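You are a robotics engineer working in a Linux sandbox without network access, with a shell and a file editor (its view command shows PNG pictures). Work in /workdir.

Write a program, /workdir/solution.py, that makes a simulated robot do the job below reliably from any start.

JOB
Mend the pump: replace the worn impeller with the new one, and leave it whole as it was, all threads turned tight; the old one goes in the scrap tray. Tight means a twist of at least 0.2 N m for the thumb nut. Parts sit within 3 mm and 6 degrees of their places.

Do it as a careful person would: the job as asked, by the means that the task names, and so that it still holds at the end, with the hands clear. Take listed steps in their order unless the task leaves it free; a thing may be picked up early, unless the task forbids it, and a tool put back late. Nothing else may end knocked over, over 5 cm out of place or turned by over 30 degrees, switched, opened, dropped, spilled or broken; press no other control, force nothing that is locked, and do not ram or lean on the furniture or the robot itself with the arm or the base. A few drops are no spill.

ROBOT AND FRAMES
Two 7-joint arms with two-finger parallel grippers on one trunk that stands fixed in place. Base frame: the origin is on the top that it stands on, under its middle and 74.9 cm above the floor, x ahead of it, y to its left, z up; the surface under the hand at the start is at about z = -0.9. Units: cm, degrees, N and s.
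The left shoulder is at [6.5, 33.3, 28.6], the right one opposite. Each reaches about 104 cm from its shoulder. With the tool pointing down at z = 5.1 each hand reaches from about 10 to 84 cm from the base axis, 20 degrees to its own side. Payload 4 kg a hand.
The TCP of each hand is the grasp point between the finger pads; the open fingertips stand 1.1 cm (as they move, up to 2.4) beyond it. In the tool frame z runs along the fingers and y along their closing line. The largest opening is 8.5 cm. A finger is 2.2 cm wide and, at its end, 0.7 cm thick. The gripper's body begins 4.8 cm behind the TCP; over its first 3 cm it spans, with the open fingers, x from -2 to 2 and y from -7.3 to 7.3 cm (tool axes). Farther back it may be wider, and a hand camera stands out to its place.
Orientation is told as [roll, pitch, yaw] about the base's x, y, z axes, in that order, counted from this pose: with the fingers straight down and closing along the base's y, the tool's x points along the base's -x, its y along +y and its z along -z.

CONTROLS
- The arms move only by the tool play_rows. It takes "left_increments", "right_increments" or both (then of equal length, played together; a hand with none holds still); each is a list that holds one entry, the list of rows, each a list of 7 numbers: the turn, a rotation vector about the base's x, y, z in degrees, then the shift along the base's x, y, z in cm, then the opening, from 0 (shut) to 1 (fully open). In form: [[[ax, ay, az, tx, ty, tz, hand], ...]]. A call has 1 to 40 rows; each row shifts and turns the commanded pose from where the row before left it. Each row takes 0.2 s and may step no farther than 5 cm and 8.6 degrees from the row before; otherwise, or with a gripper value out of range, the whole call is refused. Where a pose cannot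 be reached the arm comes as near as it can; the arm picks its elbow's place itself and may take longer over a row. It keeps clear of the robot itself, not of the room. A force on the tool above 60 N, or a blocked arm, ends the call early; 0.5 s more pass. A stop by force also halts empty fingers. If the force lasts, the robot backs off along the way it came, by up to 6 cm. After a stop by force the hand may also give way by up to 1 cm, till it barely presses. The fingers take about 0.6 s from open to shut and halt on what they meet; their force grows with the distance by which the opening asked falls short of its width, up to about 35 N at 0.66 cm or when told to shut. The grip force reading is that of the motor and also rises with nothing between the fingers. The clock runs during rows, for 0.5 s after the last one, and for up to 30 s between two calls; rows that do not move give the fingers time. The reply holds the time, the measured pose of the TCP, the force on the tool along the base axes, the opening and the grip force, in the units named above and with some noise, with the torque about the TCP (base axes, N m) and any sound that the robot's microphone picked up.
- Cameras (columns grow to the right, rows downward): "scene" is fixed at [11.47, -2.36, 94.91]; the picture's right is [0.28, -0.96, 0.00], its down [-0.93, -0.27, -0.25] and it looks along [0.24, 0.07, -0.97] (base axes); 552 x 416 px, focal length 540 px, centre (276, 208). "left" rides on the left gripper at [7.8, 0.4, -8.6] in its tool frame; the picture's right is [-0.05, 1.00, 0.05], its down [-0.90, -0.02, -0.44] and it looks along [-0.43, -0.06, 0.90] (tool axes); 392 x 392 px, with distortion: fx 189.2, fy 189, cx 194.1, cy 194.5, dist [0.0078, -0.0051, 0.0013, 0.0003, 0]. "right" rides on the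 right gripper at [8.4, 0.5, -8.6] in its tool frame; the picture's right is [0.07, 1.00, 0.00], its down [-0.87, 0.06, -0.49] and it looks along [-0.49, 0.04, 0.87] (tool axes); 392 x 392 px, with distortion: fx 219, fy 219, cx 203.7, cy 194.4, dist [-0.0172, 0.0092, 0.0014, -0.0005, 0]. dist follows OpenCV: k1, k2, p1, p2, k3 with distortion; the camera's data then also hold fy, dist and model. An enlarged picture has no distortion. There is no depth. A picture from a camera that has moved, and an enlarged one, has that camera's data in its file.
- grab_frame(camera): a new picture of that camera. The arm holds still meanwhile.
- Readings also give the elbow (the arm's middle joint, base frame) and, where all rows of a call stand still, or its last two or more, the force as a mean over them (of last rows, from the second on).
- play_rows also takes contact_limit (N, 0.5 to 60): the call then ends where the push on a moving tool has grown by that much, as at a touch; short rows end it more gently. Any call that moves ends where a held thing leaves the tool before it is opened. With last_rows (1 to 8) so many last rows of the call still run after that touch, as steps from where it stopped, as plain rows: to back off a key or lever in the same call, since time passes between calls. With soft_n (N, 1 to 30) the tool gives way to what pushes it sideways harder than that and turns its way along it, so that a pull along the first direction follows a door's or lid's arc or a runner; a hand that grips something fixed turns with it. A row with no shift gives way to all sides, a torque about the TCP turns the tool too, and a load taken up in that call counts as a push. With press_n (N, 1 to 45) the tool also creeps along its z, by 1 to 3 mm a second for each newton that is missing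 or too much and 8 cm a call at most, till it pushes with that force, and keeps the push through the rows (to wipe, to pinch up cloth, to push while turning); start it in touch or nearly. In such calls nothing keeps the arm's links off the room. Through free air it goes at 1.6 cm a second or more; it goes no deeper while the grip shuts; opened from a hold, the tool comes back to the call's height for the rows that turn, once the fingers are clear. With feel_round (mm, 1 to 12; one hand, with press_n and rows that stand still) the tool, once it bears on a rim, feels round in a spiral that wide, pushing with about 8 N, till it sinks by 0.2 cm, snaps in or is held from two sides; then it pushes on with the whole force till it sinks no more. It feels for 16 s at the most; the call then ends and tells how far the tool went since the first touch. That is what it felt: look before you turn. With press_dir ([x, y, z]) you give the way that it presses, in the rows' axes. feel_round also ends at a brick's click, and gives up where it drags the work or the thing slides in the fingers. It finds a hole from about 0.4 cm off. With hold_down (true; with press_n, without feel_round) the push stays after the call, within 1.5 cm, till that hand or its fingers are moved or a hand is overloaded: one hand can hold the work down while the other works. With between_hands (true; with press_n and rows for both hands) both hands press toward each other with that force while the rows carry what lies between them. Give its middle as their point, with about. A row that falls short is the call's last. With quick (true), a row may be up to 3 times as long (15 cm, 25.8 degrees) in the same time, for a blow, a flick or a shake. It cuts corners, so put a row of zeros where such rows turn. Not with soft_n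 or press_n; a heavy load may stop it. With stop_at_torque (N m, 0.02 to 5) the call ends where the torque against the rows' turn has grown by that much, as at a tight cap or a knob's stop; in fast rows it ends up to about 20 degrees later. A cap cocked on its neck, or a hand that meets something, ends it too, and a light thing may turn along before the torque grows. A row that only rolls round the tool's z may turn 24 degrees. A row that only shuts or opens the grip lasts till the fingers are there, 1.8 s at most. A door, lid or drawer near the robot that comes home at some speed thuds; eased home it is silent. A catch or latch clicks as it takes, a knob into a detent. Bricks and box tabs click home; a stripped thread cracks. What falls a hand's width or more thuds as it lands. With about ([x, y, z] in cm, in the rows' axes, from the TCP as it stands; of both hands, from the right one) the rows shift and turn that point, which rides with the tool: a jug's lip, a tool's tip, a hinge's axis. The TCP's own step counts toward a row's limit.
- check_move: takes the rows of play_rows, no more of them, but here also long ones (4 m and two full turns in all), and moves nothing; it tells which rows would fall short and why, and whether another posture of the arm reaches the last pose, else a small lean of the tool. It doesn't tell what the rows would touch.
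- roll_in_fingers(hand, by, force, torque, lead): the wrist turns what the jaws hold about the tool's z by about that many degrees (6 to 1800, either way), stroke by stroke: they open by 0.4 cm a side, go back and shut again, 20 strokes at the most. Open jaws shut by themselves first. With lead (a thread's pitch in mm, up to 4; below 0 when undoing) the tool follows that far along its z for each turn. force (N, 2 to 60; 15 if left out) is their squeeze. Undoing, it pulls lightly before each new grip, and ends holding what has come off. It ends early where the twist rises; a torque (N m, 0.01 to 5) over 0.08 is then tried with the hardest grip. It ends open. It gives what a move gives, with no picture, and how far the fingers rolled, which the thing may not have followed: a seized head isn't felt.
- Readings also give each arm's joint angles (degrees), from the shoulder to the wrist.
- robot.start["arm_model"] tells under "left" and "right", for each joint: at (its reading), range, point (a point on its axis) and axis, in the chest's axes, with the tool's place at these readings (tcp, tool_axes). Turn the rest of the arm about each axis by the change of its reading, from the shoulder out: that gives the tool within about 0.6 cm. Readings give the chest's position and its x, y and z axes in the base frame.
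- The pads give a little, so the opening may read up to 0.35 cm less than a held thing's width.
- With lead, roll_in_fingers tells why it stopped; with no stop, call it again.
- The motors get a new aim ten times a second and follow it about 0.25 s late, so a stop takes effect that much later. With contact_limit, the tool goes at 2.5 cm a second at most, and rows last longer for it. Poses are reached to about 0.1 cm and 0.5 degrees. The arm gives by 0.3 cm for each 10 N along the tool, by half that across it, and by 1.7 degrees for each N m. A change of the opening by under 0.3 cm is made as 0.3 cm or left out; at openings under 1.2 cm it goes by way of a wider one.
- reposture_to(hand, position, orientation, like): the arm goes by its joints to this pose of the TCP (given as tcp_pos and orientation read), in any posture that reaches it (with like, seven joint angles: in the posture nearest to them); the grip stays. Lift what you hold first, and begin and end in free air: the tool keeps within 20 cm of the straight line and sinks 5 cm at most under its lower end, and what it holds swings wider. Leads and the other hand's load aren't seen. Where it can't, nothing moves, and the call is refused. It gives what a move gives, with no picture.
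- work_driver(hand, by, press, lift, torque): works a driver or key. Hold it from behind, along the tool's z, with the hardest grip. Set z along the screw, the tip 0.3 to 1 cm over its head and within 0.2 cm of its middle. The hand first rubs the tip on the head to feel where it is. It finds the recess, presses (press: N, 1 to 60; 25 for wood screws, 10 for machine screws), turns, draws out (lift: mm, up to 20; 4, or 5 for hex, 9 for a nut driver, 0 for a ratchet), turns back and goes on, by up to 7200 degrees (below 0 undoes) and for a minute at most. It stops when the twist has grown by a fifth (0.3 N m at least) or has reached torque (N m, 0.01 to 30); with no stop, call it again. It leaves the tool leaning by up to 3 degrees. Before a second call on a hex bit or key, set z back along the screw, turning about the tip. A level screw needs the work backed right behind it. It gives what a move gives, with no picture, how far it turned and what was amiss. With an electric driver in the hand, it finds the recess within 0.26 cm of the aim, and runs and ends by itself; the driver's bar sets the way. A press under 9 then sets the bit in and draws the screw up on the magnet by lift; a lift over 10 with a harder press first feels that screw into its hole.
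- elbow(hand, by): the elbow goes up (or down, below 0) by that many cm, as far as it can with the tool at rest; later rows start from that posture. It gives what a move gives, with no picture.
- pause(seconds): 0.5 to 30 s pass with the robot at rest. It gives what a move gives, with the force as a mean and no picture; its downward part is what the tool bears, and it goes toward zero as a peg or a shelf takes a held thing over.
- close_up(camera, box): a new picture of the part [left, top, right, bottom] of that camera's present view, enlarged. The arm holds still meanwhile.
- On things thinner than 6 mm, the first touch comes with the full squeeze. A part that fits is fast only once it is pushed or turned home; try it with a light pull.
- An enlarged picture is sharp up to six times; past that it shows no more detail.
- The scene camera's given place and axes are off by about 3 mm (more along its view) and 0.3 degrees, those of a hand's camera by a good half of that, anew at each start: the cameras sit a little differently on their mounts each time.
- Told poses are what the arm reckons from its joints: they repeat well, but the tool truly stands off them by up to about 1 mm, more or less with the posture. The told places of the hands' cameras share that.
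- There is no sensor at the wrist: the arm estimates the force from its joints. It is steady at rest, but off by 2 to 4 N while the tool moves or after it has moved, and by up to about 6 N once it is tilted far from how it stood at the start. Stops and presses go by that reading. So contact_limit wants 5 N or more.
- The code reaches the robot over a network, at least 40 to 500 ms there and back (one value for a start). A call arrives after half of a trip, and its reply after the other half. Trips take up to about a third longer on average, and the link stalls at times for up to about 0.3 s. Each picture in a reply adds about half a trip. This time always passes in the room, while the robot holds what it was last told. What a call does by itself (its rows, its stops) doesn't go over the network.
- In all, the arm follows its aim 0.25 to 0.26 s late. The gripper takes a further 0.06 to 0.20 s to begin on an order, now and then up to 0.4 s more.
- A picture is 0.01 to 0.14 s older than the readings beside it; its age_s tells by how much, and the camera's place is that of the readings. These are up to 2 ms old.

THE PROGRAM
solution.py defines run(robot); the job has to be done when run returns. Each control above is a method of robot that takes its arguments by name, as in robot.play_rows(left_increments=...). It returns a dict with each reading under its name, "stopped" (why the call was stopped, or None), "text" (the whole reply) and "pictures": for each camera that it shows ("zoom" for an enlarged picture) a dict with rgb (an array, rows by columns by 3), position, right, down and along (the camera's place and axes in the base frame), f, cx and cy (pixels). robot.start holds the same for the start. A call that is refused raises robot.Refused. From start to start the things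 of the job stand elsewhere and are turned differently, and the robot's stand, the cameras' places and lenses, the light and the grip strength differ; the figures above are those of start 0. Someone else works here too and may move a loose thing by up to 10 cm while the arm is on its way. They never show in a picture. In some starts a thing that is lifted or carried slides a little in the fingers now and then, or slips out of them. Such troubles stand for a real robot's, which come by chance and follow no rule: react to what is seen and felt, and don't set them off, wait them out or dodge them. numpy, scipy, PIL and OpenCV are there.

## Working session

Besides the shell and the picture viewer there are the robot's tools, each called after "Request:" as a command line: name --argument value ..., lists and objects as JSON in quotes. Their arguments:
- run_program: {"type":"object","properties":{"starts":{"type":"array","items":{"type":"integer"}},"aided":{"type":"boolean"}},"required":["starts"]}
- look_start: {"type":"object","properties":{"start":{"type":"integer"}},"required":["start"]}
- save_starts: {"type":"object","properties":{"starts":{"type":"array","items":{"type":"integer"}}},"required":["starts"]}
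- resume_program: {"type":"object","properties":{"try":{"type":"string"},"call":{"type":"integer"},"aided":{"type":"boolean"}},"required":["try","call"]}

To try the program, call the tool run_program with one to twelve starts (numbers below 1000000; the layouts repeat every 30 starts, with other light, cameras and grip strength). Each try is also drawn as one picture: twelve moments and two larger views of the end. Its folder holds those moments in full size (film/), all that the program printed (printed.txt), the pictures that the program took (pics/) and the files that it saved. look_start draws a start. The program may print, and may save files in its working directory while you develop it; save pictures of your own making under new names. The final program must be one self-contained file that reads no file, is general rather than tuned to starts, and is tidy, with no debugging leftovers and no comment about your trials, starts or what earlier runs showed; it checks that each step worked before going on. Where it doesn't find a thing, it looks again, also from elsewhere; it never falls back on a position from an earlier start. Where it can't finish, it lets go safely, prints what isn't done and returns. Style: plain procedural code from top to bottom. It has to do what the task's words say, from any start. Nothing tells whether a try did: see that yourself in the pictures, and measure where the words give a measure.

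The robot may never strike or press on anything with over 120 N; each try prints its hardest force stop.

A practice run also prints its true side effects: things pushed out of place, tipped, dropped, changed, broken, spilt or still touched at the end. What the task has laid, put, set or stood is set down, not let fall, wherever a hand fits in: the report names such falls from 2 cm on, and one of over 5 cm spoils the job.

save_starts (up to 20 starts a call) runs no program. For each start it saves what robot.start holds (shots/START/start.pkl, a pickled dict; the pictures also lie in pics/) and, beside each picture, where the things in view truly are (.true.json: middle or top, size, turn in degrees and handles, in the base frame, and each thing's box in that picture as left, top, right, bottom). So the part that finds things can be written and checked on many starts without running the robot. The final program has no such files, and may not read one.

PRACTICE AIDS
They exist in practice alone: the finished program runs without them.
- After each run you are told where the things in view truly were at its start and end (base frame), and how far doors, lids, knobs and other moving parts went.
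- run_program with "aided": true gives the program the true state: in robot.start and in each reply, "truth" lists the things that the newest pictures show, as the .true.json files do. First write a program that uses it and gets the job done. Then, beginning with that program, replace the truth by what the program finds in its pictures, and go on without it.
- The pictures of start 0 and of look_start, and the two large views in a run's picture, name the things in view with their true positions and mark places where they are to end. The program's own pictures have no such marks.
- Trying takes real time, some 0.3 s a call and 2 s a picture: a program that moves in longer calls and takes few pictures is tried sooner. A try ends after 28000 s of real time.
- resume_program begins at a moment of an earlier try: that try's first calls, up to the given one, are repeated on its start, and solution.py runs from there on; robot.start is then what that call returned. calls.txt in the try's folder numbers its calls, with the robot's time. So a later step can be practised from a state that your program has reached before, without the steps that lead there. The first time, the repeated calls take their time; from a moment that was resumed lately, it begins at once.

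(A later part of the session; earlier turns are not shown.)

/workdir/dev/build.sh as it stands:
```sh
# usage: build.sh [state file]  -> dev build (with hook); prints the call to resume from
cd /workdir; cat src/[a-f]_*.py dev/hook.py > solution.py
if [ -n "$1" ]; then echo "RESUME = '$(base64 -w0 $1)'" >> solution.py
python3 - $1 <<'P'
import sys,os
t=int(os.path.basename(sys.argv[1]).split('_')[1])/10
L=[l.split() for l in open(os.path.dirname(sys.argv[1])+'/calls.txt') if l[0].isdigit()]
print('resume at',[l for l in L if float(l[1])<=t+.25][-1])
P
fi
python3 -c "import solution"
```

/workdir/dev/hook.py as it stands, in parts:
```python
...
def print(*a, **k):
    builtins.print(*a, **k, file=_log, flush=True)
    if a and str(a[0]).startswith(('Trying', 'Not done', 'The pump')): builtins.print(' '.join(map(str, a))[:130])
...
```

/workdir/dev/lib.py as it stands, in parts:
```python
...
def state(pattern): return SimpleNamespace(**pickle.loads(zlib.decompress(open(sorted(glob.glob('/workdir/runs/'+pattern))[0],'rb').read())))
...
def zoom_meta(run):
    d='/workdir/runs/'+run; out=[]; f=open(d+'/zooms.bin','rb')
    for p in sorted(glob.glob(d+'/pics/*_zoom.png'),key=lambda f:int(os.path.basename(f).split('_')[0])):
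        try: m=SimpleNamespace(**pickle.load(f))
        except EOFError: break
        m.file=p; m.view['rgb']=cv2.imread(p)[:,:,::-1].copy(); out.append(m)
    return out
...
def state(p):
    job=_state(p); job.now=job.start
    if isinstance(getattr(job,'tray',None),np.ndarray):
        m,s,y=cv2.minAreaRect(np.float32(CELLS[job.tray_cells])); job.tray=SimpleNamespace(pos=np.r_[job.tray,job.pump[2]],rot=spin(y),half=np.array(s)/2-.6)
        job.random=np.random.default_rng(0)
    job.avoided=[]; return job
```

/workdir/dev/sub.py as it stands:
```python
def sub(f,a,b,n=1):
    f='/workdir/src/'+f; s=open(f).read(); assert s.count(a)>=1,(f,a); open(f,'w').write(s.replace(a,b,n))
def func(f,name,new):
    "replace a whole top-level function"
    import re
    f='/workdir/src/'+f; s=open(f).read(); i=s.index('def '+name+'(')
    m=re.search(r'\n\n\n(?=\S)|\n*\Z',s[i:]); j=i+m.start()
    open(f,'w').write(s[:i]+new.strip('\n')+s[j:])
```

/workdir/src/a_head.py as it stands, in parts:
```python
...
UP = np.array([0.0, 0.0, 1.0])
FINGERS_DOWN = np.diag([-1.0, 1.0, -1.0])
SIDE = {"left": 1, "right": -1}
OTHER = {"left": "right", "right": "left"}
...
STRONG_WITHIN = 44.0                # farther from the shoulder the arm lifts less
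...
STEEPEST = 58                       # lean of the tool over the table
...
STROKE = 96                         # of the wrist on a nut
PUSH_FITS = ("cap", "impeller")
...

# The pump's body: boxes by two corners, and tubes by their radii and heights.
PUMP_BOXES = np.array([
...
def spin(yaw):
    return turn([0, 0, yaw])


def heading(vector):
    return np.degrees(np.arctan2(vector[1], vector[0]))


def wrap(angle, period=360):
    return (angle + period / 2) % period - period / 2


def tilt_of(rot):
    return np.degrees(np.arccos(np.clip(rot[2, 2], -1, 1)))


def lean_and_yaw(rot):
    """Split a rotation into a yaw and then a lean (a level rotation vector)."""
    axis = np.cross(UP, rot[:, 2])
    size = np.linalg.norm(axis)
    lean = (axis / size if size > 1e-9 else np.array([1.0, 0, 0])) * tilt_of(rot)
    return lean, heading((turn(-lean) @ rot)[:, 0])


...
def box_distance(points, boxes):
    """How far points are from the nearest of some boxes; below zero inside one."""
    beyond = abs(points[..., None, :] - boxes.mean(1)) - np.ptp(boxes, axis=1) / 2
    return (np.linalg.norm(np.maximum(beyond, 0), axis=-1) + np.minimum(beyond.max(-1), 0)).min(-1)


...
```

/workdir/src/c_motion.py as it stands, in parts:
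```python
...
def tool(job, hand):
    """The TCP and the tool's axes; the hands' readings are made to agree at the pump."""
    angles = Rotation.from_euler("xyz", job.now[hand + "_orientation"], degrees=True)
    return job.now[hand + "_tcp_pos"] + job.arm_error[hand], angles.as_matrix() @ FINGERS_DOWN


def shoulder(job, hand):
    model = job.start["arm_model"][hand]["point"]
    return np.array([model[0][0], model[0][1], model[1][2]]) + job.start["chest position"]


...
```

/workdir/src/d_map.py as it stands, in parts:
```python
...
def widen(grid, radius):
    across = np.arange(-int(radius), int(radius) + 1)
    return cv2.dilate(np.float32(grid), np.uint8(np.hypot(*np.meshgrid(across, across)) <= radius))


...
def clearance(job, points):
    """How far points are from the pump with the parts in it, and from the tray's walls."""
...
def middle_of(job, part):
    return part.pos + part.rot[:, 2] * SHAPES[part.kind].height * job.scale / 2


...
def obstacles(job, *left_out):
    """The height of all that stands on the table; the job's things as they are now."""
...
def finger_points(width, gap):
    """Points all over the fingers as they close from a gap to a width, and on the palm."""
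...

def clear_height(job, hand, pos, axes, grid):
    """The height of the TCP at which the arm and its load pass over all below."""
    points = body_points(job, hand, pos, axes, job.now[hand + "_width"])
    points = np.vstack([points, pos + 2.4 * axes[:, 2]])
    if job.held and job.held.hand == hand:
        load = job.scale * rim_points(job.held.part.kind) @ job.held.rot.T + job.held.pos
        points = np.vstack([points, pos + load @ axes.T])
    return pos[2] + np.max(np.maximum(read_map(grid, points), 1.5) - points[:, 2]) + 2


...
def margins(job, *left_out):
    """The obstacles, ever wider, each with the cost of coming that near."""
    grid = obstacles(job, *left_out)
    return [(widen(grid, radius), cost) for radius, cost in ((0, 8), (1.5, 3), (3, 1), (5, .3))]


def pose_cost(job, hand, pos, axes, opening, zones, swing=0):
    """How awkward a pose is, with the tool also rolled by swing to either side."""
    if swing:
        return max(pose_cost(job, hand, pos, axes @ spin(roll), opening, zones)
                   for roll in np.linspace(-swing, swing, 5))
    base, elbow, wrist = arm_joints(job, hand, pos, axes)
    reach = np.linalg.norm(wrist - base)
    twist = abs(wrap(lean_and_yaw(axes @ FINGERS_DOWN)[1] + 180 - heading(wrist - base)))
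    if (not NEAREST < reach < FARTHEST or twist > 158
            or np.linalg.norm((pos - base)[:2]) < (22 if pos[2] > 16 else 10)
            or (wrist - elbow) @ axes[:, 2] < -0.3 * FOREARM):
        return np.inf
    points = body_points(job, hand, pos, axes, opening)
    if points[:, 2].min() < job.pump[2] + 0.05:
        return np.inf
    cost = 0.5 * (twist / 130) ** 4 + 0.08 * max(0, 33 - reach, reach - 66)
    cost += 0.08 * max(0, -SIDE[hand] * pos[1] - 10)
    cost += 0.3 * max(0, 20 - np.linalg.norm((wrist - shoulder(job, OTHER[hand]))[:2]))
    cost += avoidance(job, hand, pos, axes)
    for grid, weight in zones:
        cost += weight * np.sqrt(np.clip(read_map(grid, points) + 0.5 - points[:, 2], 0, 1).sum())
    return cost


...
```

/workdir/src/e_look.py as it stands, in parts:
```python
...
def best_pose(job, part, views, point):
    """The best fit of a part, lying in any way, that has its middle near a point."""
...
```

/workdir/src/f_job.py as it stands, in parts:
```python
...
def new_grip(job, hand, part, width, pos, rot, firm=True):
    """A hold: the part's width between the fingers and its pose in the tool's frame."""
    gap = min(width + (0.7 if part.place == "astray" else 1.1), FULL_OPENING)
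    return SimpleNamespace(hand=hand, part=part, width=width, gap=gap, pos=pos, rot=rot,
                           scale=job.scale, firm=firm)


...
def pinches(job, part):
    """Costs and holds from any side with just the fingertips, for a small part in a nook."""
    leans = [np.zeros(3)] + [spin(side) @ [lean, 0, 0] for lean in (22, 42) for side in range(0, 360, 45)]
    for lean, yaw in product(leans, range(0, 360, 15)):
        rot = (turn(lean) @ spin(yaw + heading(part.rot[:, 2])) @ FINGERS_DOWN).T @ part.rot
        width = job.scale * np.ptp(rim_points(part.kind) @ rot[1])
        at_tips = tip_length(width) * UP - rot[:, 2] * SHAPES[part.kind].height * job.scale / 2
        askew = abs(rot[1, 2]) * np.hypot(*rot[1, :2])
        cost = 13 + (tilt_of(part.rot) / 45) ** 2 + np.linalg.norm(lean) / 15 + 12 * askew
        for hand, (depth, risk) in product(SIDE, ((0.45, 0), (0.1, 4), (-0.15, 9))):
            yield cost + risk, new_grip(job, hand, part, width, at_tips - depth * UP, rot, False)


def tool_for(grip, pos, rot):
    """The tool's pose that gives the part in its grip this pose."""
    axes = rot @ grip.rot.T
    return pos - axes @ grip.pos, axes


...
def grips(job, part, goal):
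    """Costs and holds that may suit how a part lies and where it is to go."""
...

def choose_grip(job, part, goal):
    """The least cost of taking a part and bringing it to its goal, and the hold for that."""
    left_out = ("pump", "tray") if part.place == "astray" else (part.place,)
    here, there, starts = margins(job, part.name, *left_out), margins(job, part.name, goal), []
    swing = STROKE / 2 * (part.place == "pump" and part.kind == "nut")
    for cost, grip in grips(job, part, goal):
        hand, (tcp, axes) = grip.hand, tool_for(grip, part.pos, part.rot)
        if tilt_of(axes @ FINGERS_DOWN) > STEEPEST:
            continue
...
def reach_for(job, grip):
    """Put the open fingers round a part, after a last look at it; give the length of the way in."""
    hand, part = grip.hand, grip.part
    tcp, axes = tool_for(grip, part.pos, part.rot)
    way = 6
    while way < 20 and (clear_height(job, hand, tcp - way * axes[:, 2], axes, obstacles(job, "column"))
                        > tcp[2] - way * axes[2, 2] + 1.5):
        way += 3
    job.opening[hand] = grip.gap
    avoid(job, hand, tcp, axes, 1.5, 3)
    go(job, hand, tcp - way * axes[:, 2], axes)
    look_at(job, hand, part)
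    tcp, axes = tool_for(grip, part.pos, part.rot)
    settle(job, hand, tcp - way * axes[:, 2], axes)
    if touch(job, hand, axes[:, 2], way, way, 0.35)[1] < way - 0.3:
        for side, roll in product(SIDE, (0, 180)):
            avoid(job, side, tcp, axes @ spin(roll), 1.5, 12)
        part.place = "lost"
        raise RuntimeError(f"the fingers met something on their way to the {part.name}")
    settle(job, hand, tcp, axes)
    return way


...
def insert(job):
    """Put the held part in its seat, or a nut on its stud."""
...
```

Request:
run_program --starts '[147,151,157,178,153,164]'

```text
start 147: the program ran to its end; ended at 450 s after 238 calls; force stops 0; side effects: wr pump nut1 was turned back after it was tightened; picture: runs/034_start147/film.png
truly, at the start (base frame, cm): impeller middle [44.9, 1.7, 0.9], turned 150.0 degrees; pump cover middle [61.7, 5.4, 12.0], turned 3.0 degrees; thumb nut middle [54.9, 5.0, 10.2], turned 3.0 degrees; thumb nut middle [68.5, 5.8, 10.3], turned -27.0 degrees; scrap top [96.0, -4.2, 0.1], turned 4.0 degrees; leaflet middle [58.9, 30.6, 12.4], turned 7.0 degrees
truly, at the end (base frame, cm): impeller middle [44.9, 1.7, 0.9], turned 150.0 degrees; inlet ring middle [61.7, 5.4, 9.1], turned 4.0 degrees; pump cover middle [61.7, 5.3, 12.0], turned 3.0 degrees; thumb nut middle [54.9, 5.0, 10.2], turned 3.0 degrees; thumb nut middle [68.5, 5.8, 10.3], turned 8.0 degrees; scrap top [96.0, -4.2, 0.1], turned 4.0 degrees; leaflet middle [58.9, 30.6, 12.4], turned 7.0 degrees

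start 151: the program ran to its end; ended at 459 s after 219 calls; force stops 1, the hardest at 78 N; side effects: none; picture: runs/034_start151/film.png
truly, at the start (base frame, cm): impeller middle [6.6, 14.9, 0.7], turned 154.0 degrees; inlet ring middle [20.1, 3.9, 8.5], turned -60.0 degrees; pump cover middle [20.1, 3.9, 11.2], turned -60.0 degrees; retaining cap middle [20.1, 3.9, 9.5], turned -60.0 degrees; thumb nut middle [16.9, 9.4, 9.6], turned -147.0 degrees; thumb nut middle [23.4, -1.7, 9.7], turned 120.0 degrees; worn impeller middle [20.1, 3.9, 7.5], turned -60.0 degrees; scrap top [21.2, -18.8, 0.0], turned -47.0 degrees; silk wash bottle middle [26.1, 44.6, 11.0], turned -126.0 degrees; leaflet middle [45.5, 9.9, 12.0], turned -73.0 degrees; linen spray can middle [44.3, -22.3, 9.4], turned -158.0 degrees
truly, at the end (base frame, cm): impeller middle [6.6, 14.9, 0.7], turned 154.0 degrees; inlet ring middle [20.1, 3.8, 8.5], turned -60.0 degrees; pump cover middle [20.1, 3.8, 11.2], turned -60.0 degrees; thumb nut middle [16.9, 9.4, 9.6], turned -147.0 degrees; thumb nut middle [23.4, -1.7, 9.7], turned 135.0 degrees; scrap top [21.2, -18.8, 0.0], turned -47.0 degrees; scrap tray middle [21.2, -18.8, 1.0], turned -47.0 degrees; linen spray can middle [44.3, -22.3, 9.4], turned -158.0 degrees; leaflet middle [45.5, 9.9, 12.0], turned -73.0 degrees

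start 157: the program ran to its end; ended at 484 s after 221 calls; force stops 1, the hardest at 85 N; side effects: none; picture: runs/034_start157/film.png
truly, at the start (base frame, cm): impeller middle [37.2, 15.5, 0.9], turned -141.0 degrees; inlet ring middle [29.0, 5.4, 9.4], turned -100.0 degrees; pump cover middle [29.0, 5.4, 12.3], turned -100.0 degrees; thumb nut middle [30.2, 12.2, 10.6], turned -151.0 degrees; thumb nut middle [27.8, -1.5, 10.7], turned 114.0 degrees; scrap top [35.4, -14.0, 0.1], turned -165.0 degrees; scrap tray middle [35.4, -14.0, 1.1], turned -165.0 degrees
truly, at the end (base frame, cm): impeller middle [37.2, 15.5, 0.9], turned -141.0 degrees; pump cover middle [29.0, 5.4, 12.3], turned -100.0 degrees; thumb nut middle [30.2, 12.2, 10.6], turned -151.0 degrees; thumb nut middle [27.8, -1.5, 10.7], turned 112.0 degrees; scrap top [35.4, -14.0, 0.1], turned -165.0 degrees; leaflet middle [60.4, 1.7, 13.2], turned -99.0 degrees; scrap tray middle [35.4, -14.0, 1.1], turned -165.0 degrees; travel wash tube middle [45.1, -41.3, 6.7], turned 6.0 degrees

start 178: the program ran to its end; ended at 485 s after 258 calls; force stops 1, the hardest at 60 N; side effects: wr pump nut1 was turned back after it was tightened; picture: runs/034_start178/film.png
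truly, at the start (base frame, cm): impeller middle [63.7, -4.6, 0.3], turned 98.0 degrees; inlet ring middle [47.5, -5.6, 8.1], turned 167.0 degrees; pump cover middle [47.5, -5.6, 10.9], turned 167.0 degrees; thumb nut middle [53.7, -7.0, 9.2], turned 167.0 degrees; thumb nut middle [41.2, -4.2, 9.3], turned 119.0 degrees; scrap top [16.7, 7.4, -0.4], turned 138.0 degrees; leaflet middle [42.2, -30.7, 13.3], turned -175.0 degrees; scrap tray middle [16.7, 7.4, 0.8], turned 138.0 degrees
truly, at the end (base frame, cm): impeller middle [63.7, -4.6, 0.3], turned 98.0 degrees; inlet ring middle [47.5, -5.6, 8.1], turned 167.0 degrees; pump cover middle [47.5, -5.5, 10.9], turned 167.0 degrees; thumb nut middle [53.7, -7.0, 9.2], turned 167.0 degrees; thumb nut middle [41.2, -4.2, 9.3], turned -174.0 degrees; scrap top [16.7, 7.4, -0.4], turned 138.0 degrees; scrap tray middle [16.7, 7.4, 0.8], turned 138.0 degrees; leaflet middle [42.2, -30.7, 13.3], turned -175.0 degrees

start 153: the program ran to its end; ended at 451 s after 247 calls; force stops 0; side effects: none; picture: runs/034_start153/film.png
truly, at the start (base frame, cm): impeller middle [42.4, 23.5, 0.3], turned 102.0 degrees; inlet ring middle [34.5, 12.5, 8.6], turned -88.0 degrees; pump cover middle [34.5, 12.5, 11.5], turned -88.0 degrees; retaining cap middle [34.5, 12.5, 9.6], turned -88.0 degrees; thumb nut middle [34.3, 19.4, 9.8], turned -88.0 degrees; thumb nut middle [34.7, 5.6, 9.8], turned -88.0 degrees; worn impeller middle [34.5, 12.5, 7.5], turned -88.0 degrees; scrap top [37.1, -7.4, -0.5], turned -179.0 degrees; scrap tray middle [37.1, -7.4, 0.6], turned -179.0 degrees; leaflet middle [67.2, 11.3, 11.8], turned -82.0 degrees
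truly, at the end (base frame, cm): impeller middle [42.4, 23.5, 0.3], turned 102.0 degrees; inlet ring middle [34.5, 12.5, 8.6], turned -88.0 degrees; pump cover middle [34.5, 12.5, 11.5], turned -88.0 degrees; retaining cap middle [34.5, 12.5, 9.6], turned -88.0 degrees; thumb nut middle [34.3, 19.4, 9.8], turned -88.0 degrees; thumb nut middle [34.7, 5.6, 9.8], turned -88.0 degrees; worn impeller middle [34.5, 12.5, 7.5], turned -88.0 degrees; scrap top [37.1, -7.4, -0.5], turned -179.0 degrees; laundry detergent middle [68.2, 54.1, 13.4], turned 13.0 degrees

start 164: the program ran to its end; ended at 373 s after 224 calls; force stops 0; side effects: none; picture: runs/034_start164/film.png
truly, at the start (base frame, cm): impeller middle [13.0, 17.8, 0.8], turned -12.0 degrees; inlet ring middle [24.5, 1.2, 9.5], turned -98.0 degrees; pump cover middle [24.5, 1.2, 12.5], turned -98.0 degrees; thumb nut middle [25.5, 8.3, 10.7], turned -98.0 degrees; thumb nut middle [23.5, -5.9, 10.7], turned 131.0 degrees; worn impeller middle [24.5, 1.2, 8.4], turned -98.0 degrees; scrap top [13.3, -20.3, 0.0], turned -80.0 degrees; leaflet middle [48.4, -4.1, 12.5], turned -107.0 degrees; washing powder box middle [55.3, 37.4, 11.3], turned -127.0 degrees; scrap tray middle [13.3, -20.3, 1.2], turned -80.0 degrees
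truly, at the end (base frame, cm): impeller middle [13.0, 17.8, 0.8], turned -12.0 degrees; pump cover middle [24.5, 1.2, 12.5], turned -98.0 degrees; thumb nut middle [25.5, 8.3, 10.7], turned -98.0 degrees; thumb nut middle [23.5, -5.9, 10.7], turned 131.0 degrees; scrap top [13.3, -20.3, 0.0], turned -80.0 degrees; laundry detergent middle [27.4, -51.1, 13.9], turned 128.0 degrees; washing powder box middle [55.3, 37.4, 11.3], turned -127.0 degrees; leaflet middle [48.4, -4.1, 12.5], turned -107.0 degrees; scrap tray middle [13.3, -20.3, 1.2], turned -80.0 degrees
```

```bash
cd /workdir && for d in runs/034_*; do echo "== $d"; sed 's/\.00//g; s/ (1 is at the shoulder)//g; s/hand would fall short//g; s/joints allow a turn about the tool.s z of//g; s/no clear posture.\{0,60\}(/(/g' $d/log.txt | cut -c1-640; echo; done
```

```text
== runs/034_start147

SHORT right t47 10/11 at [71  9  9.] lean[ 41 -31.] yaw-129 goal [70  8  7.] lean[ 41 -32.] yaw-128 q[  4  62 -37  83 -11  -2  52.] other[33 22 43.] | right : [350.0, -320.0] | every row is in reach
X the right arm fell short
UNFLIP (8 -4 -10 114 176 -19 4); UNFLIP (23 -4 2 114 1 19 -1); vggELB r -25>-5; ELB r 20>16; gELB r 21>14; UNFLIP (33 -4 13 114 -176 -19 -3); UNFLIP (14 -4 -4 114 -1 19 1); vgg
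SHORT right t235 2/3 at [78 14  5.] lean[ 24 -28.] yaw-139 goal [78 14  4.] lean[ 25 -29.] yaw-139 q[ 28  70 -10  46   5  28   9.] other[33 22 43.] | right : [220.0, -190.0] | every row is in reach
X the right arm fell short
ELB r -21>-3; gELB r -15>-5; NOWAY 27 left : row 24 (row 24: joint 7 at its end; short by 0.7 cm and 6.0 degrees; another posture of the arm rea (68 60 -8 61 24 93 21) (29.93 6 7.27); NOWAY 28 left : row 26, 27 (row 26: joint 7 at its end; short by 0.0 cm and 3.0 degrees; another posture of the arm (68 60 -8 61 24 93 21) (29.93 6 7.27); NOWAY 29 left : row 28 (row 28: the arm would meet the robot's body; short by 0.0 cm and 7.0 degrees; another posture of the arm reaches t (68 60 -8 61 24 93 21) (29.93 6 7.27); X the left arm finds no way
g0NOWAY 20 right : row 15 (row 15: the arm would meet the robot's body; short by 2.2 cm and 3.0 degrees; another posture of the arm reaches  (166 10 174 93 -1 97 8) (32.20 -7.19 7.06); ELB r -14>-6; gELB r 26>6; ELB r 20>4; gvvELB r -20>-1; g

== runs/034_start151
ELB l 20>6; gELB l 20>9; vvvNOWAY 40 right : row 22, 23, 24, 25, 26, 27, 28, 29, 30, 31, 32, 33 (row 22: joint 4 at its end; short by 2.9 cm an (77 49 25 123 19 50 -152) (38.36 -43.68 8.08); ELB r 29>20; gUNFLIP (-8 -4 -16 114 174 -19 6); UNFLIP (15 -4 5 115 1 19 0); v
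SHORT right t186 10/11 at [23 13  9.] lean[36 34.] yaw-50 goal [22 12  7.] lean[40 34.] yaw-50 q[ 15  56 -40 108 -35  31 120.] other[18 54 43.] | right : [330.0, -140.0] | every row is in reach
X the right arm fell short
ELB r 17>6; vvNOWAY 40 right : row 26, 27, 28, 29, 30, 31, 40 (row 26: joint 4 at its end; short by 7.1 cm and 5.0 degrees; anoth (104 51 31 131 49 32 -158) (39.21 -44.79 8.12); NOWAY 40 right : row 40 (row 40: joint 6, 7 at its end; short by 5.2 cm and 2.0 degrees; another posture of the arm (96 48 20 131 58 40 -168) (39.21 -44.79 8.12); NOWAY 40 right : row 40 (row 40: joint 6, 7 at its end; short by 5.2 cm and 1.0 degrees; another posture of the arm (91 47 13 131 61 44 -171) (39.21 -44.79 8.12); X the right arm finds no way
ELB r 21>2; gggvvNOWAY 31 right : row 20, 21, 22, 23, 24, 25, 26, 27, 28, 29, 30, 31 (row 20: the arm would meet the robot's body; short by 3.3 cm and 0.0  (20 42 13 73 -10 66 -36) (-12.08 9.14 6.82); NOWAY 31 right : row 26, 28, 29, 30, 31 (row 26: the arm would meet the robot's body; short by 0.8 cm and 1.0 degrees; another posture of  (20 42 13 73 -10 66 -36) (-12.08 9.14 6.82); NOWAY 31 right : row 27, 28, 29, 30, 31 (row 27: the arm would meet the robot's body; short by 2.1 cm and 3.0 degrees; another posture of  (20 42 13 73 -10 66 -36) (-12.08 9.14 6.82); X the right arm finds no way

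SHORT right t413 0/3 at [30 -7  7.] lean[-16 -27.] yaw146 goal [32 -9  3.] lean[-23 -31.] yaw144 q[  82   37   12  123   43   36 -144.] other[10 57 43.] | right : [70.0, -350.0] stops so far: 1, the hardest at 78 N stopped in row 3 (right hand): the force on the tool passed its limit at 78 N (the readings are from after the stop); the commanded pose is now the measured one | every row is in reach
X the right arm was stopped on its way: st
ELB r 13>10; ELB r 16>3; ELB l 16>6; g

== runs/034_start153
vvELB l 16>6; ELB l -24>-20; gELB l -21>-16; ELB l -15>-11; gELB l 17>6; ELB l -16>-16; gggELB l -18>-11; ELB l -22>-11; ELB l -22>-18; ELB l -24>-19; gELB l -19>-13; ELB l -15>-10; ELB l -24>-18; gELB l -21>-17; UNFLIP (-3 -4 -12 114 175 -19 4); UNFLIP (12 -4 3 114 0 19 0); vgELB l 17>4; NOWAY 40 left : row 36, 37, 38, 39, 40 (row 36: joint 6, 7 at its end; short by 0.3 cm and 4.0 degrees; another pos (57 50 20 131 -116 65 171) (38 37.70 7.07); NOWAY 40 left : row 36, 37, 38, 39, 40 (row 36: joint 6, 7 at its end; short by 0.7 cm and 6.0 degrees; another pos (52 49 13 131 -116 61 174) (38 37.70 7.07); NOWAY 40 left : row 37, 38, 39
vvgvvELB l 25>1; g

== runs/034_start157
gNOWAY 29 left : row 24, 25, 26, 27, 28, 29 (row 24: the arm would meet the robot's body; short by 2.4 cm and 0.0 degrees; another posture  (-11 48 12 93 -32 74 -19) (2.71 -19.42 9.36); NOWAY 31 left : row 26, 27, 28, 29, 30, 31 (row 26: the arm would meet the robot's body; short by 3.3 cm and 1.0 degrees; another posture  (-11 48 12 93 -32 74 -19) (2.71 -19.42 9.36); NOWAY 33 left : row 28, 29, 30, 31, 32, 33 (row 28: the arm would meet the robot's body; short by 2.7 cm and 1.0 degrees; another posture  (-11 48 12 93 -32 74 -19) (2.71 -19.42 9.36); X the left arm finds no way
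gvvgvg
SHORT left t248 11/12 at [24 -6 10.] lean[-21  46.] yaw26 goal [24 -5  7.] lean[-23  47.] yaw26 q[ 15  54 -34  97 -21  59 127.] other[ 30 -54  43.] | left : [120.0, -340.0] stops so far: 1, the hardest at 85 N stopped in row 13 (left hand): the force on the tool passed its limit at 85 N (the readings are from after the stop); the commanded pose is now the measured one | every row is in reach
X the left arm was stopped on its way: sto
NOWAY 40 left : row 36, 37, 38, 39, 40 (row 36: joint 6, 7 at its end; short by 0.3 cm and 7.0 degrees; another pos (-34 48 1 121 -60 58 168) (42.63 27.89 7.88); NOWAY 40 left : row 36, 37, 38, 39, 40 (row 36: joint 6, 7 at its end; short by 0.3 cm and 9.0 degrees; another pos (-34 48 1 121 -60 58 168) (42.63 27.89 7.88); NOWAY 40 left : row 35, 36, 37, 38, 39, 40 (row 35: joint 6, 7 at its end; short by 0.2 cm and 8.0 degrees; another (-34 48 1 121 -60 58 168) (42.63 27.89 7.88); X the left arm finds no way
vgELB l 23>4; NOWAY 40 left : row 35, 36, 37, 38, 39, 40 (row 35: joint 6, 7 at its end; short by 0.2 cm and 6.0 degrees; another (-64 54 -32 125 -65 28 160) (39 31.71 7.83); ELB l 14>6; NOWAY 40 left : row 35, 36, 37, 38, 39, 40 (row 35: joint 6, 7 at its end; short by 0.2 cm and 7.0 degrees; another (-51 49 -14 125 -75 42 168) (39 31.71 7.83); NOWAY 40 left : row 35, 36, 37, 38, 39, 40 (row 35: joint 6, 7 at its end; short by 0.3 cm and 10.0 degrees; anothe (-43 47 -3 125 -78 50 171) (39 31.71 7.83); X the left arm finds no way
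vELB l 15>3; gggELB l -23>-18; g

== runs/034_start164
vvggELB l 16>6; gvNOWAY 38 right : row 35, 36 (row 35: the arm would meet the other arm; short by 0.8 cm and 0.0 degrees; another posture of the arm reaches (0 -2 -20 86 -1 95 -99) (4.98 12.88 8.58); 
SHORT right t142 1/3 at [ 5 12  6.] lean[-24  -6.] yaw-75 goal [ 6 10  3.] lean[-24  -6.] yaw-75 q[100  53  12  78  -4  74  15.] other[42 54 43.] | right hand out of reach, approached as far as the arm can: row 2 (row 2: the arm would meet the other arm; short by 3.0 cm and 0.0 degrees) right : [20.0, 0.0] | every row is in reach
X the right arm was stopped on its way: ou
NOWAY 32 right : row 2, 3, 4, 5, 6, 12, 13, 14, 15, 16, 17, 18, 19, 20, 21, 22, 23, 24, 25, 26, 27, 28, 29 (row 2: the arm would meet the  (99 51 11 70 -2 83 14) (23.17 17.84 8.58); NOWAY 32 right : row 2, 3, 4, 30 (row 2: the arm would meet the other arm; short by 2.7 cm and 2.0 degrees; another posture of the arm rea (99 51 11 70 -2 83 14) (23.17 17.84 8.58); gvgvgELB l 12>10; NOWAY 40 right : row 37, 38, 39, 40 (row 37: joint 7 at its end; short by 2.3 cm and 12.0 degrees; another posture  (80 54 39 137 48 23 -158) (29.62 21.26 15.46); ELB r -16>-10; NOWAY 40 right : row 37, 38, 39, 40 (row 37: joint 7 at its end; short by 2.2 cm
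NOWAY 40 right : row 35, 36, 37, 38, 39, 40 (row 35: joint 6, 7 at its end; short by 1.2 cm and 2.0 degrees; anothe (68 40 10 133 51 50 -168) (34.62 23.26 15.46); NOWAY 40 right : row 36, 37, 38, 39, 40 (row 36: joint 7 at its end; short by 1.2 cm and 7.0 degrees; another postu (68 40 10 133 51 50 -168) (34.62 23.26 15.46); NOWAY 40 right : row 35, 36, 37, 38, 39, 40 (row 35: joint 6, 7 at its end; short by 1.0 cm and 3.0 degrees; anothe (68 40 10 133 51 50 -168) (34.62 23.26 15.46); X the right arm finds no way
vNOWAY other hand 2.43; NOWAY other hand 2.38; NOWAY other hand 2.38; X the left arm finds no way
NOWAY 29 right : row 24, 25, 26, 27, 28, 29 (row 24: the arm would meet the other arm; short by 2.2 cm and 0.0 degrees; another posture of (57 -2 -14 125 0 57 -41) (-5.89 13.02 8.88); NOWAY 40 right : row 5, 6, 7, 8, 9, 10, 11, 12 (row 5: the arm would meet the other arm; short by 2.2 cm and 0.0 degrees; another posture  (94 51 -19 73 14 77 -9) (44.58 -42.73 8.88); gg

== runs/034_start178
NOWAY 21 left : row 15, 16, 17 (row 15: joint 6 at its end; short by 1.7 cm and 4.0 degrees; another posture of the (2 -2 -19 85 0 96 -100) (63.06 19.26 7.90); NOWAY 22 left : row 17 (row 17: joint 6 at its end; short by 0.5 cm and 1.0 degrees; another posture of the arm rea (2 -2 -19 85 0 96 -100) (63.06 19.26 7.90); NOWAY 19 left : row 4 (row 4: joint 6 at its end; short by 2.0 cm and 1.0 degrees; another posture of the arm reach (9 72 -6 26 0 104 -15) (37.14 8.19 6.40); ELB l -16>-5; gELB l 16>15; ELB l 24>5; ELB l -17>-17; gELB l -24>-23; ELB l -28>-22; gELB l -17>-5; gELB l -21>-5; gELB l -19>-4; gELB l 14>4; ELB l 16>3; gvvvEL
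SHORT left t347 1/3 at [ 34 -10   4.] lean[-52  -3.] yaw95 goal [34 -7  6.] lean[-52  -5.] yaw95 q[ 31  53  -5 129  49 -51   4.] other[ 30 -33  43.] | left : [220.0, -330.0] stops so far: 1, the hardest at 60 N stopped in row 3 (left hand): the force on the tool passed its limit at 60 N (the readings are from after the stop); the commanded pose is now the measured one | every row is in reach
X the left arm was stopped on its way: sto
ELB l -17>-17; gELB l -16>-5; ELB l -15>-9; ELB l -17>-15; ELB l -20>-17; ELB l -16>-7; gELB l -17>-17; gELB l -16>-2; UNFLIP (1 -3 -16 114 173 -19 6); UNFLIP (15 -4 -4 114 -2 19 3); v
```

```bash
cd /workdir && python3 - <<'E'
import sys; sys.path.insert(0,'dev')
from sub import sub, func
sub('a_head.py','''# The pump's body''','''# What the gripper sweeps on its way in, in the tool's frame: boxes by two corners.
GRIPPER_BOXES = np.array([
    [(-1.6, -4.2, -26), (1.6, 4.2, -3.4)],      # finger links
    [(-2, -6.2, -26), (2, 6.2, -5.2)],          # palm
    [(-5.3, -2, -26), (10, 2, -8.5)],           # camera and its bracket
    [(-3.6, -4.2, -26), (3.6, 4.2, -8.5)],      # body
    [(0, -4.6, -26), (8.4, 4.6, -14)]])         # wrist

# The pump's body''')
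sub('d_map.py','''def clear_height(''','''def hull_points():
    """Points all over a thin shell round the gripper's body."""
    grid = np.mgrid[-6:11:1.2, -7.2:7.3:1.2, -24:-2:1.2].reshape(3, -1).T
    return grid[abs(box_distance(grid, GRIPPER_BOXES) - 0.25) < 0.6]


def clear_height(''')
sub('d_map.py','''    twist = abs(wrap(lean_and_yaw(axes @ FINGERS_DOWN)[1] + 180 - heading(wrist - base)))
''','''    across, hinge = spin(heading(wrist - base))[:, 1], np.cross(wrist - elbow, axes[:, 2])
    hinge = np.copysign(1, hinge @ across + 0.3 * np.linalg.norm(hinge)) * hinge + 3 * across
    twist = abs(heading([-hinge @ axes[:, 1], hinge @ axes[:, 0]]))
''')
sub('d_map.py','''    cost += 0.3 * max(0, 20 - np.linalg.norm((wrist - shoulder(job, OTHER[hand]))[:2]))
''','''    cost += 0.3 * max(0, 22 - np.linalg.norm((wrist - shoulder(job, OTHER[hand]))[:2]))
    cost += 0.5 * max(0, 13 - np.linalg.norm(np.linspace(elbow, wrist, 6)[:, :2], axis=1).min())
''')
func('f_job.py','choose_grip','''
def taking_cost(job, grip, zones):
    """How awkward it is to get a hold on a part where it is."""
    hand, part = grip.hand, grip.part
    tcp, axes = tool_for(grip, part.pos, part.rot)
    if tilt_of(axes @ FINGERS_DOWN) > STEEPEST:
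        return np.inf
    swing = STROKE / 2 * (part.place == "pump" and part.kind == "nut")
    cost = pose_cost(job, hand, tcp, axes, grip.gap, zones, swing)
    cost += 12 * np.isinf(pose_cost(job, hand, tcp - 6 * axes[:, 2], axes, grip.gap, []))
    cost += 6 * abs(axes[2, 1]) + 0.03 * np.linalg.norm(axes - tool(job, hand)[1])
    cost += 0.3 * (hand != job.hand) + 5 * (hand not in job.measured)
    if part.place == "pump" and part.kind in PUSH_FITS:
        lever = np.linalg.norm((tcp - 15 * axes[:, 2] - shoulder(job, hand))[:2])
        cost += (0.1 + 0.2 * job.attempt) * max(0, lever - STRONG_WITHIN)
    return cost


def choose_grip(job, part, goal):
    """The least cost of taking a part and bringing it to its goal, and the hold for that."""
    left_out = ("pump", "tray") if part.place == "astray" else (part.place,)
    here, there = margins(job, part.name, *left_out), margins(job, part.name, goal)
    starts = [(cost + taking_cost(job, grip, here), grip) for cost, grip in grips(job, part, goal)]
    ends = {"pump": seat_options, "tray": tray_options, "table": table_options}[goal]
    least, best, hull = np.inf, None, hull_points()
    for cost, grip in sorted(starts, key=lambda start: start[0]):
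        if cost < least and part.place == "astray":
            tcp, axes = tool_for(grip, part.pos, part.rot)
            points = tcp + np.vstack([finger_points(grip.width, grip.gap), hull]) @ axes.T
            cost += 20 * np.sqrt(np.clip(0.15 - clearance(job, points), 0, 0.6).sum())
        if cost < least and (goal != "table" or tilt_of(grip.rot) < 179):
            cost += min((end[0] for end in ends(job, grip, there)), default=np.inf)
        if cost < least:
            least, best, grip.goal = cost, grip, goal
    return least, best
''')
sub('f_job.py','''    way = 6
    while way < 20 and (clear_height(job, hand, tcp - way * axes[:, 2], axes, obstacles(job, "column"))
                        > tcp[2] - way * axes[2, 2] + 1.5):
        way += 3
''','''    grid = widen(obstacles(job, "column"), 2 * (part.place == "astray"))
    for way in range(6, 22, 3):
        start, farther = tcp - way * axes[:, 2], tcp - (way + 3) * axes[:, 2]
        if (clear_height(job, hand, start, axes, grid) < start[2] + 1.5
                or np.isinf(pose_cost(job, hand, farther, axes, grip.gap, []))):
            break
''')
E
cat > dev/t_grip.py <<'E'
exec(open('/workdir/dev/lib.py').read())
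for run,pat,name,t0,t1 in (('033_start159','put_on_cap','cap',4660,4693),('033_start162','put_on_cap','cap',5300,5380),('033_start153','wornimpeller','worn impeller',890,919)):
    j=state(f'{run}/state_*{pat}.bin'); p=j.parts[name]
    ms=[m for m in zoom_meta(run) if t0<m.t<t1 and 'views_of' in m.who]
    if '162' in run: ms=[m for m in ms if abs(m.point[0]-28.5)<.2]
    ms=ms[-3:]; r=best_pose(j,p,[m.view for m in ms],ms[0].point)
    p.pos,p.rot,p.place=r.pos,r.rot,'astray'; t=time.time()
    c,g=choose_grip(j,p,'table'); tcp,axes=tool_for(g,p.pos,p.rot)
    print(run,round(r.score,2),middle_of(j,p),round(c,1),g.firm,'lean',round(tilt_of(axes@FINGERS_DOWN)),'clear',clearance(j,tcp+finger_points(g.width,g.gap)@axes.T).min().round(2),clearance(j,tcp+hull_points()@axes.T).min().round(2),len(hull_points()),round(time.time()-t),'s')
E
python3 dev/t_grip.py
```

```text
033_start159 0.91 [35.09 11.12  8.33] 53.6 True lean 21 clear -0.33 3.05 829 4 s
033_start162 1.09 [28.64 -4.09  0.77] 26.4 True lean 37 clear 0.02 -0.17 829 1 s
033_start153 0.77 [32.14  3.71  0.51] 27.0 True lean 9 clear 0.52 -0.3 829 1 s
```

```bash
cd /workdir && python3 - <<'E'
import sys; sys.path.insert(0,'dev')
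from sub import sub, func
sub('f_job.py','''    for lean, yaw in product(leans, range(0, 360, 15)):
''','''    for lean, yaw in product(leans, np.arange(0, 360, 22.5)):
''')
sub('f_job.py','''        for hand, (depth, risk) in product(SIDE, ((0.45, 0), (0.1, 4), (-0.15, 9))):
            yield cost + risk, new_grip(job, hand, part, width, at_tips - depth * UP, rot, False)
''','''        for hand, aside, depth in product(SIDE, (0, 0.75, -0.75), (0.45, 0.1, -0.15)):
            risk = 3 * abs(aside) + 13 * (0.45 - depth)
            yield cost + risk, new_grip(job, hand, part, width, at_tips - (aside, 0, depth), rot, False)
''')
E
python3 dev/t_grip.py
```

```text
033_start159 0.91 [35.09 11.12  8.33] 48.5 False lean 0 clear -0.22 3.56 829 8 s
033_start162 1.09 [28.64 -4.09  0.77] 26.4 True lean 37 clear 0.02 -0.17 829 2 s
033_start153 0.77 [32.14  3.71  0.51] 27.0 True lean 9 clear 0.52 -0.3 829 1 s
```

```bash
cd /workdir && for f in $(grep -l "slipped" runs/02[059]_*/log.txt runs/032_*/log.txt); do echo "$f: $(grep -h "slipped" $f | sed 's/(.[^)]*)//g' | cut -c1-150 | head -2)  => $(grep -ho 'near [^;]*; found [a-z]*' $f | head -1)"; done
```

```text
runs/020_start32/log.txt: first nut > pump right 0.89 t 1101; look pump  0.64; learn  1.01 0.64; Trying to fit the first nut: the part slipped out of the fingers.  => 
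runs/020_start34/log.txt: second nut > pump left 0.43 t 911; look pump  0.88; learn  1.00 0.83; Trying to fit the second nut: the part slipped out of the fingers.  => 
runs/029_start74/log.txt: worn impeller > tray left  0.00 t 622; look pump  0.78; learn  0.99 0.49; Trying to take off the worn impeller: the part slipped out of the fingers.  => 
runs/029_start79/log.txt: worn impeller > table right  0.00 t 597; look pump  0.68; learn  0.99 0.58; Trying to take off the worn impeller: the part slipped out of the fingers.  => 
runs/029_start80/log.txt: second nut > pump left  0.00 t 737; look table  0.99; learn  0.99 0.97; Trying to fit the second nut: the part slipped out of the fingers.  => 
runs/029_start86/log.txt: cap > table right  0.00 t 548; look pump  1.14; learn  0.99 0.95; Trying to take off the cap: the part slipped out of the fingers.  => 
runs/032_start146/log.txt: cap > pump right  0.00 t 604; look table  1.22; learn  1.00 0.95; Trying to fit the cap: the part slipped out of the fingers.  => near (33.12 -22.71 0.38) 0.43 1.17; found table
```

```bash
cd /workdir; sh dev/build.sh; echo "DROP = 0.35" >> solution.py
```

```text
(no output)
```

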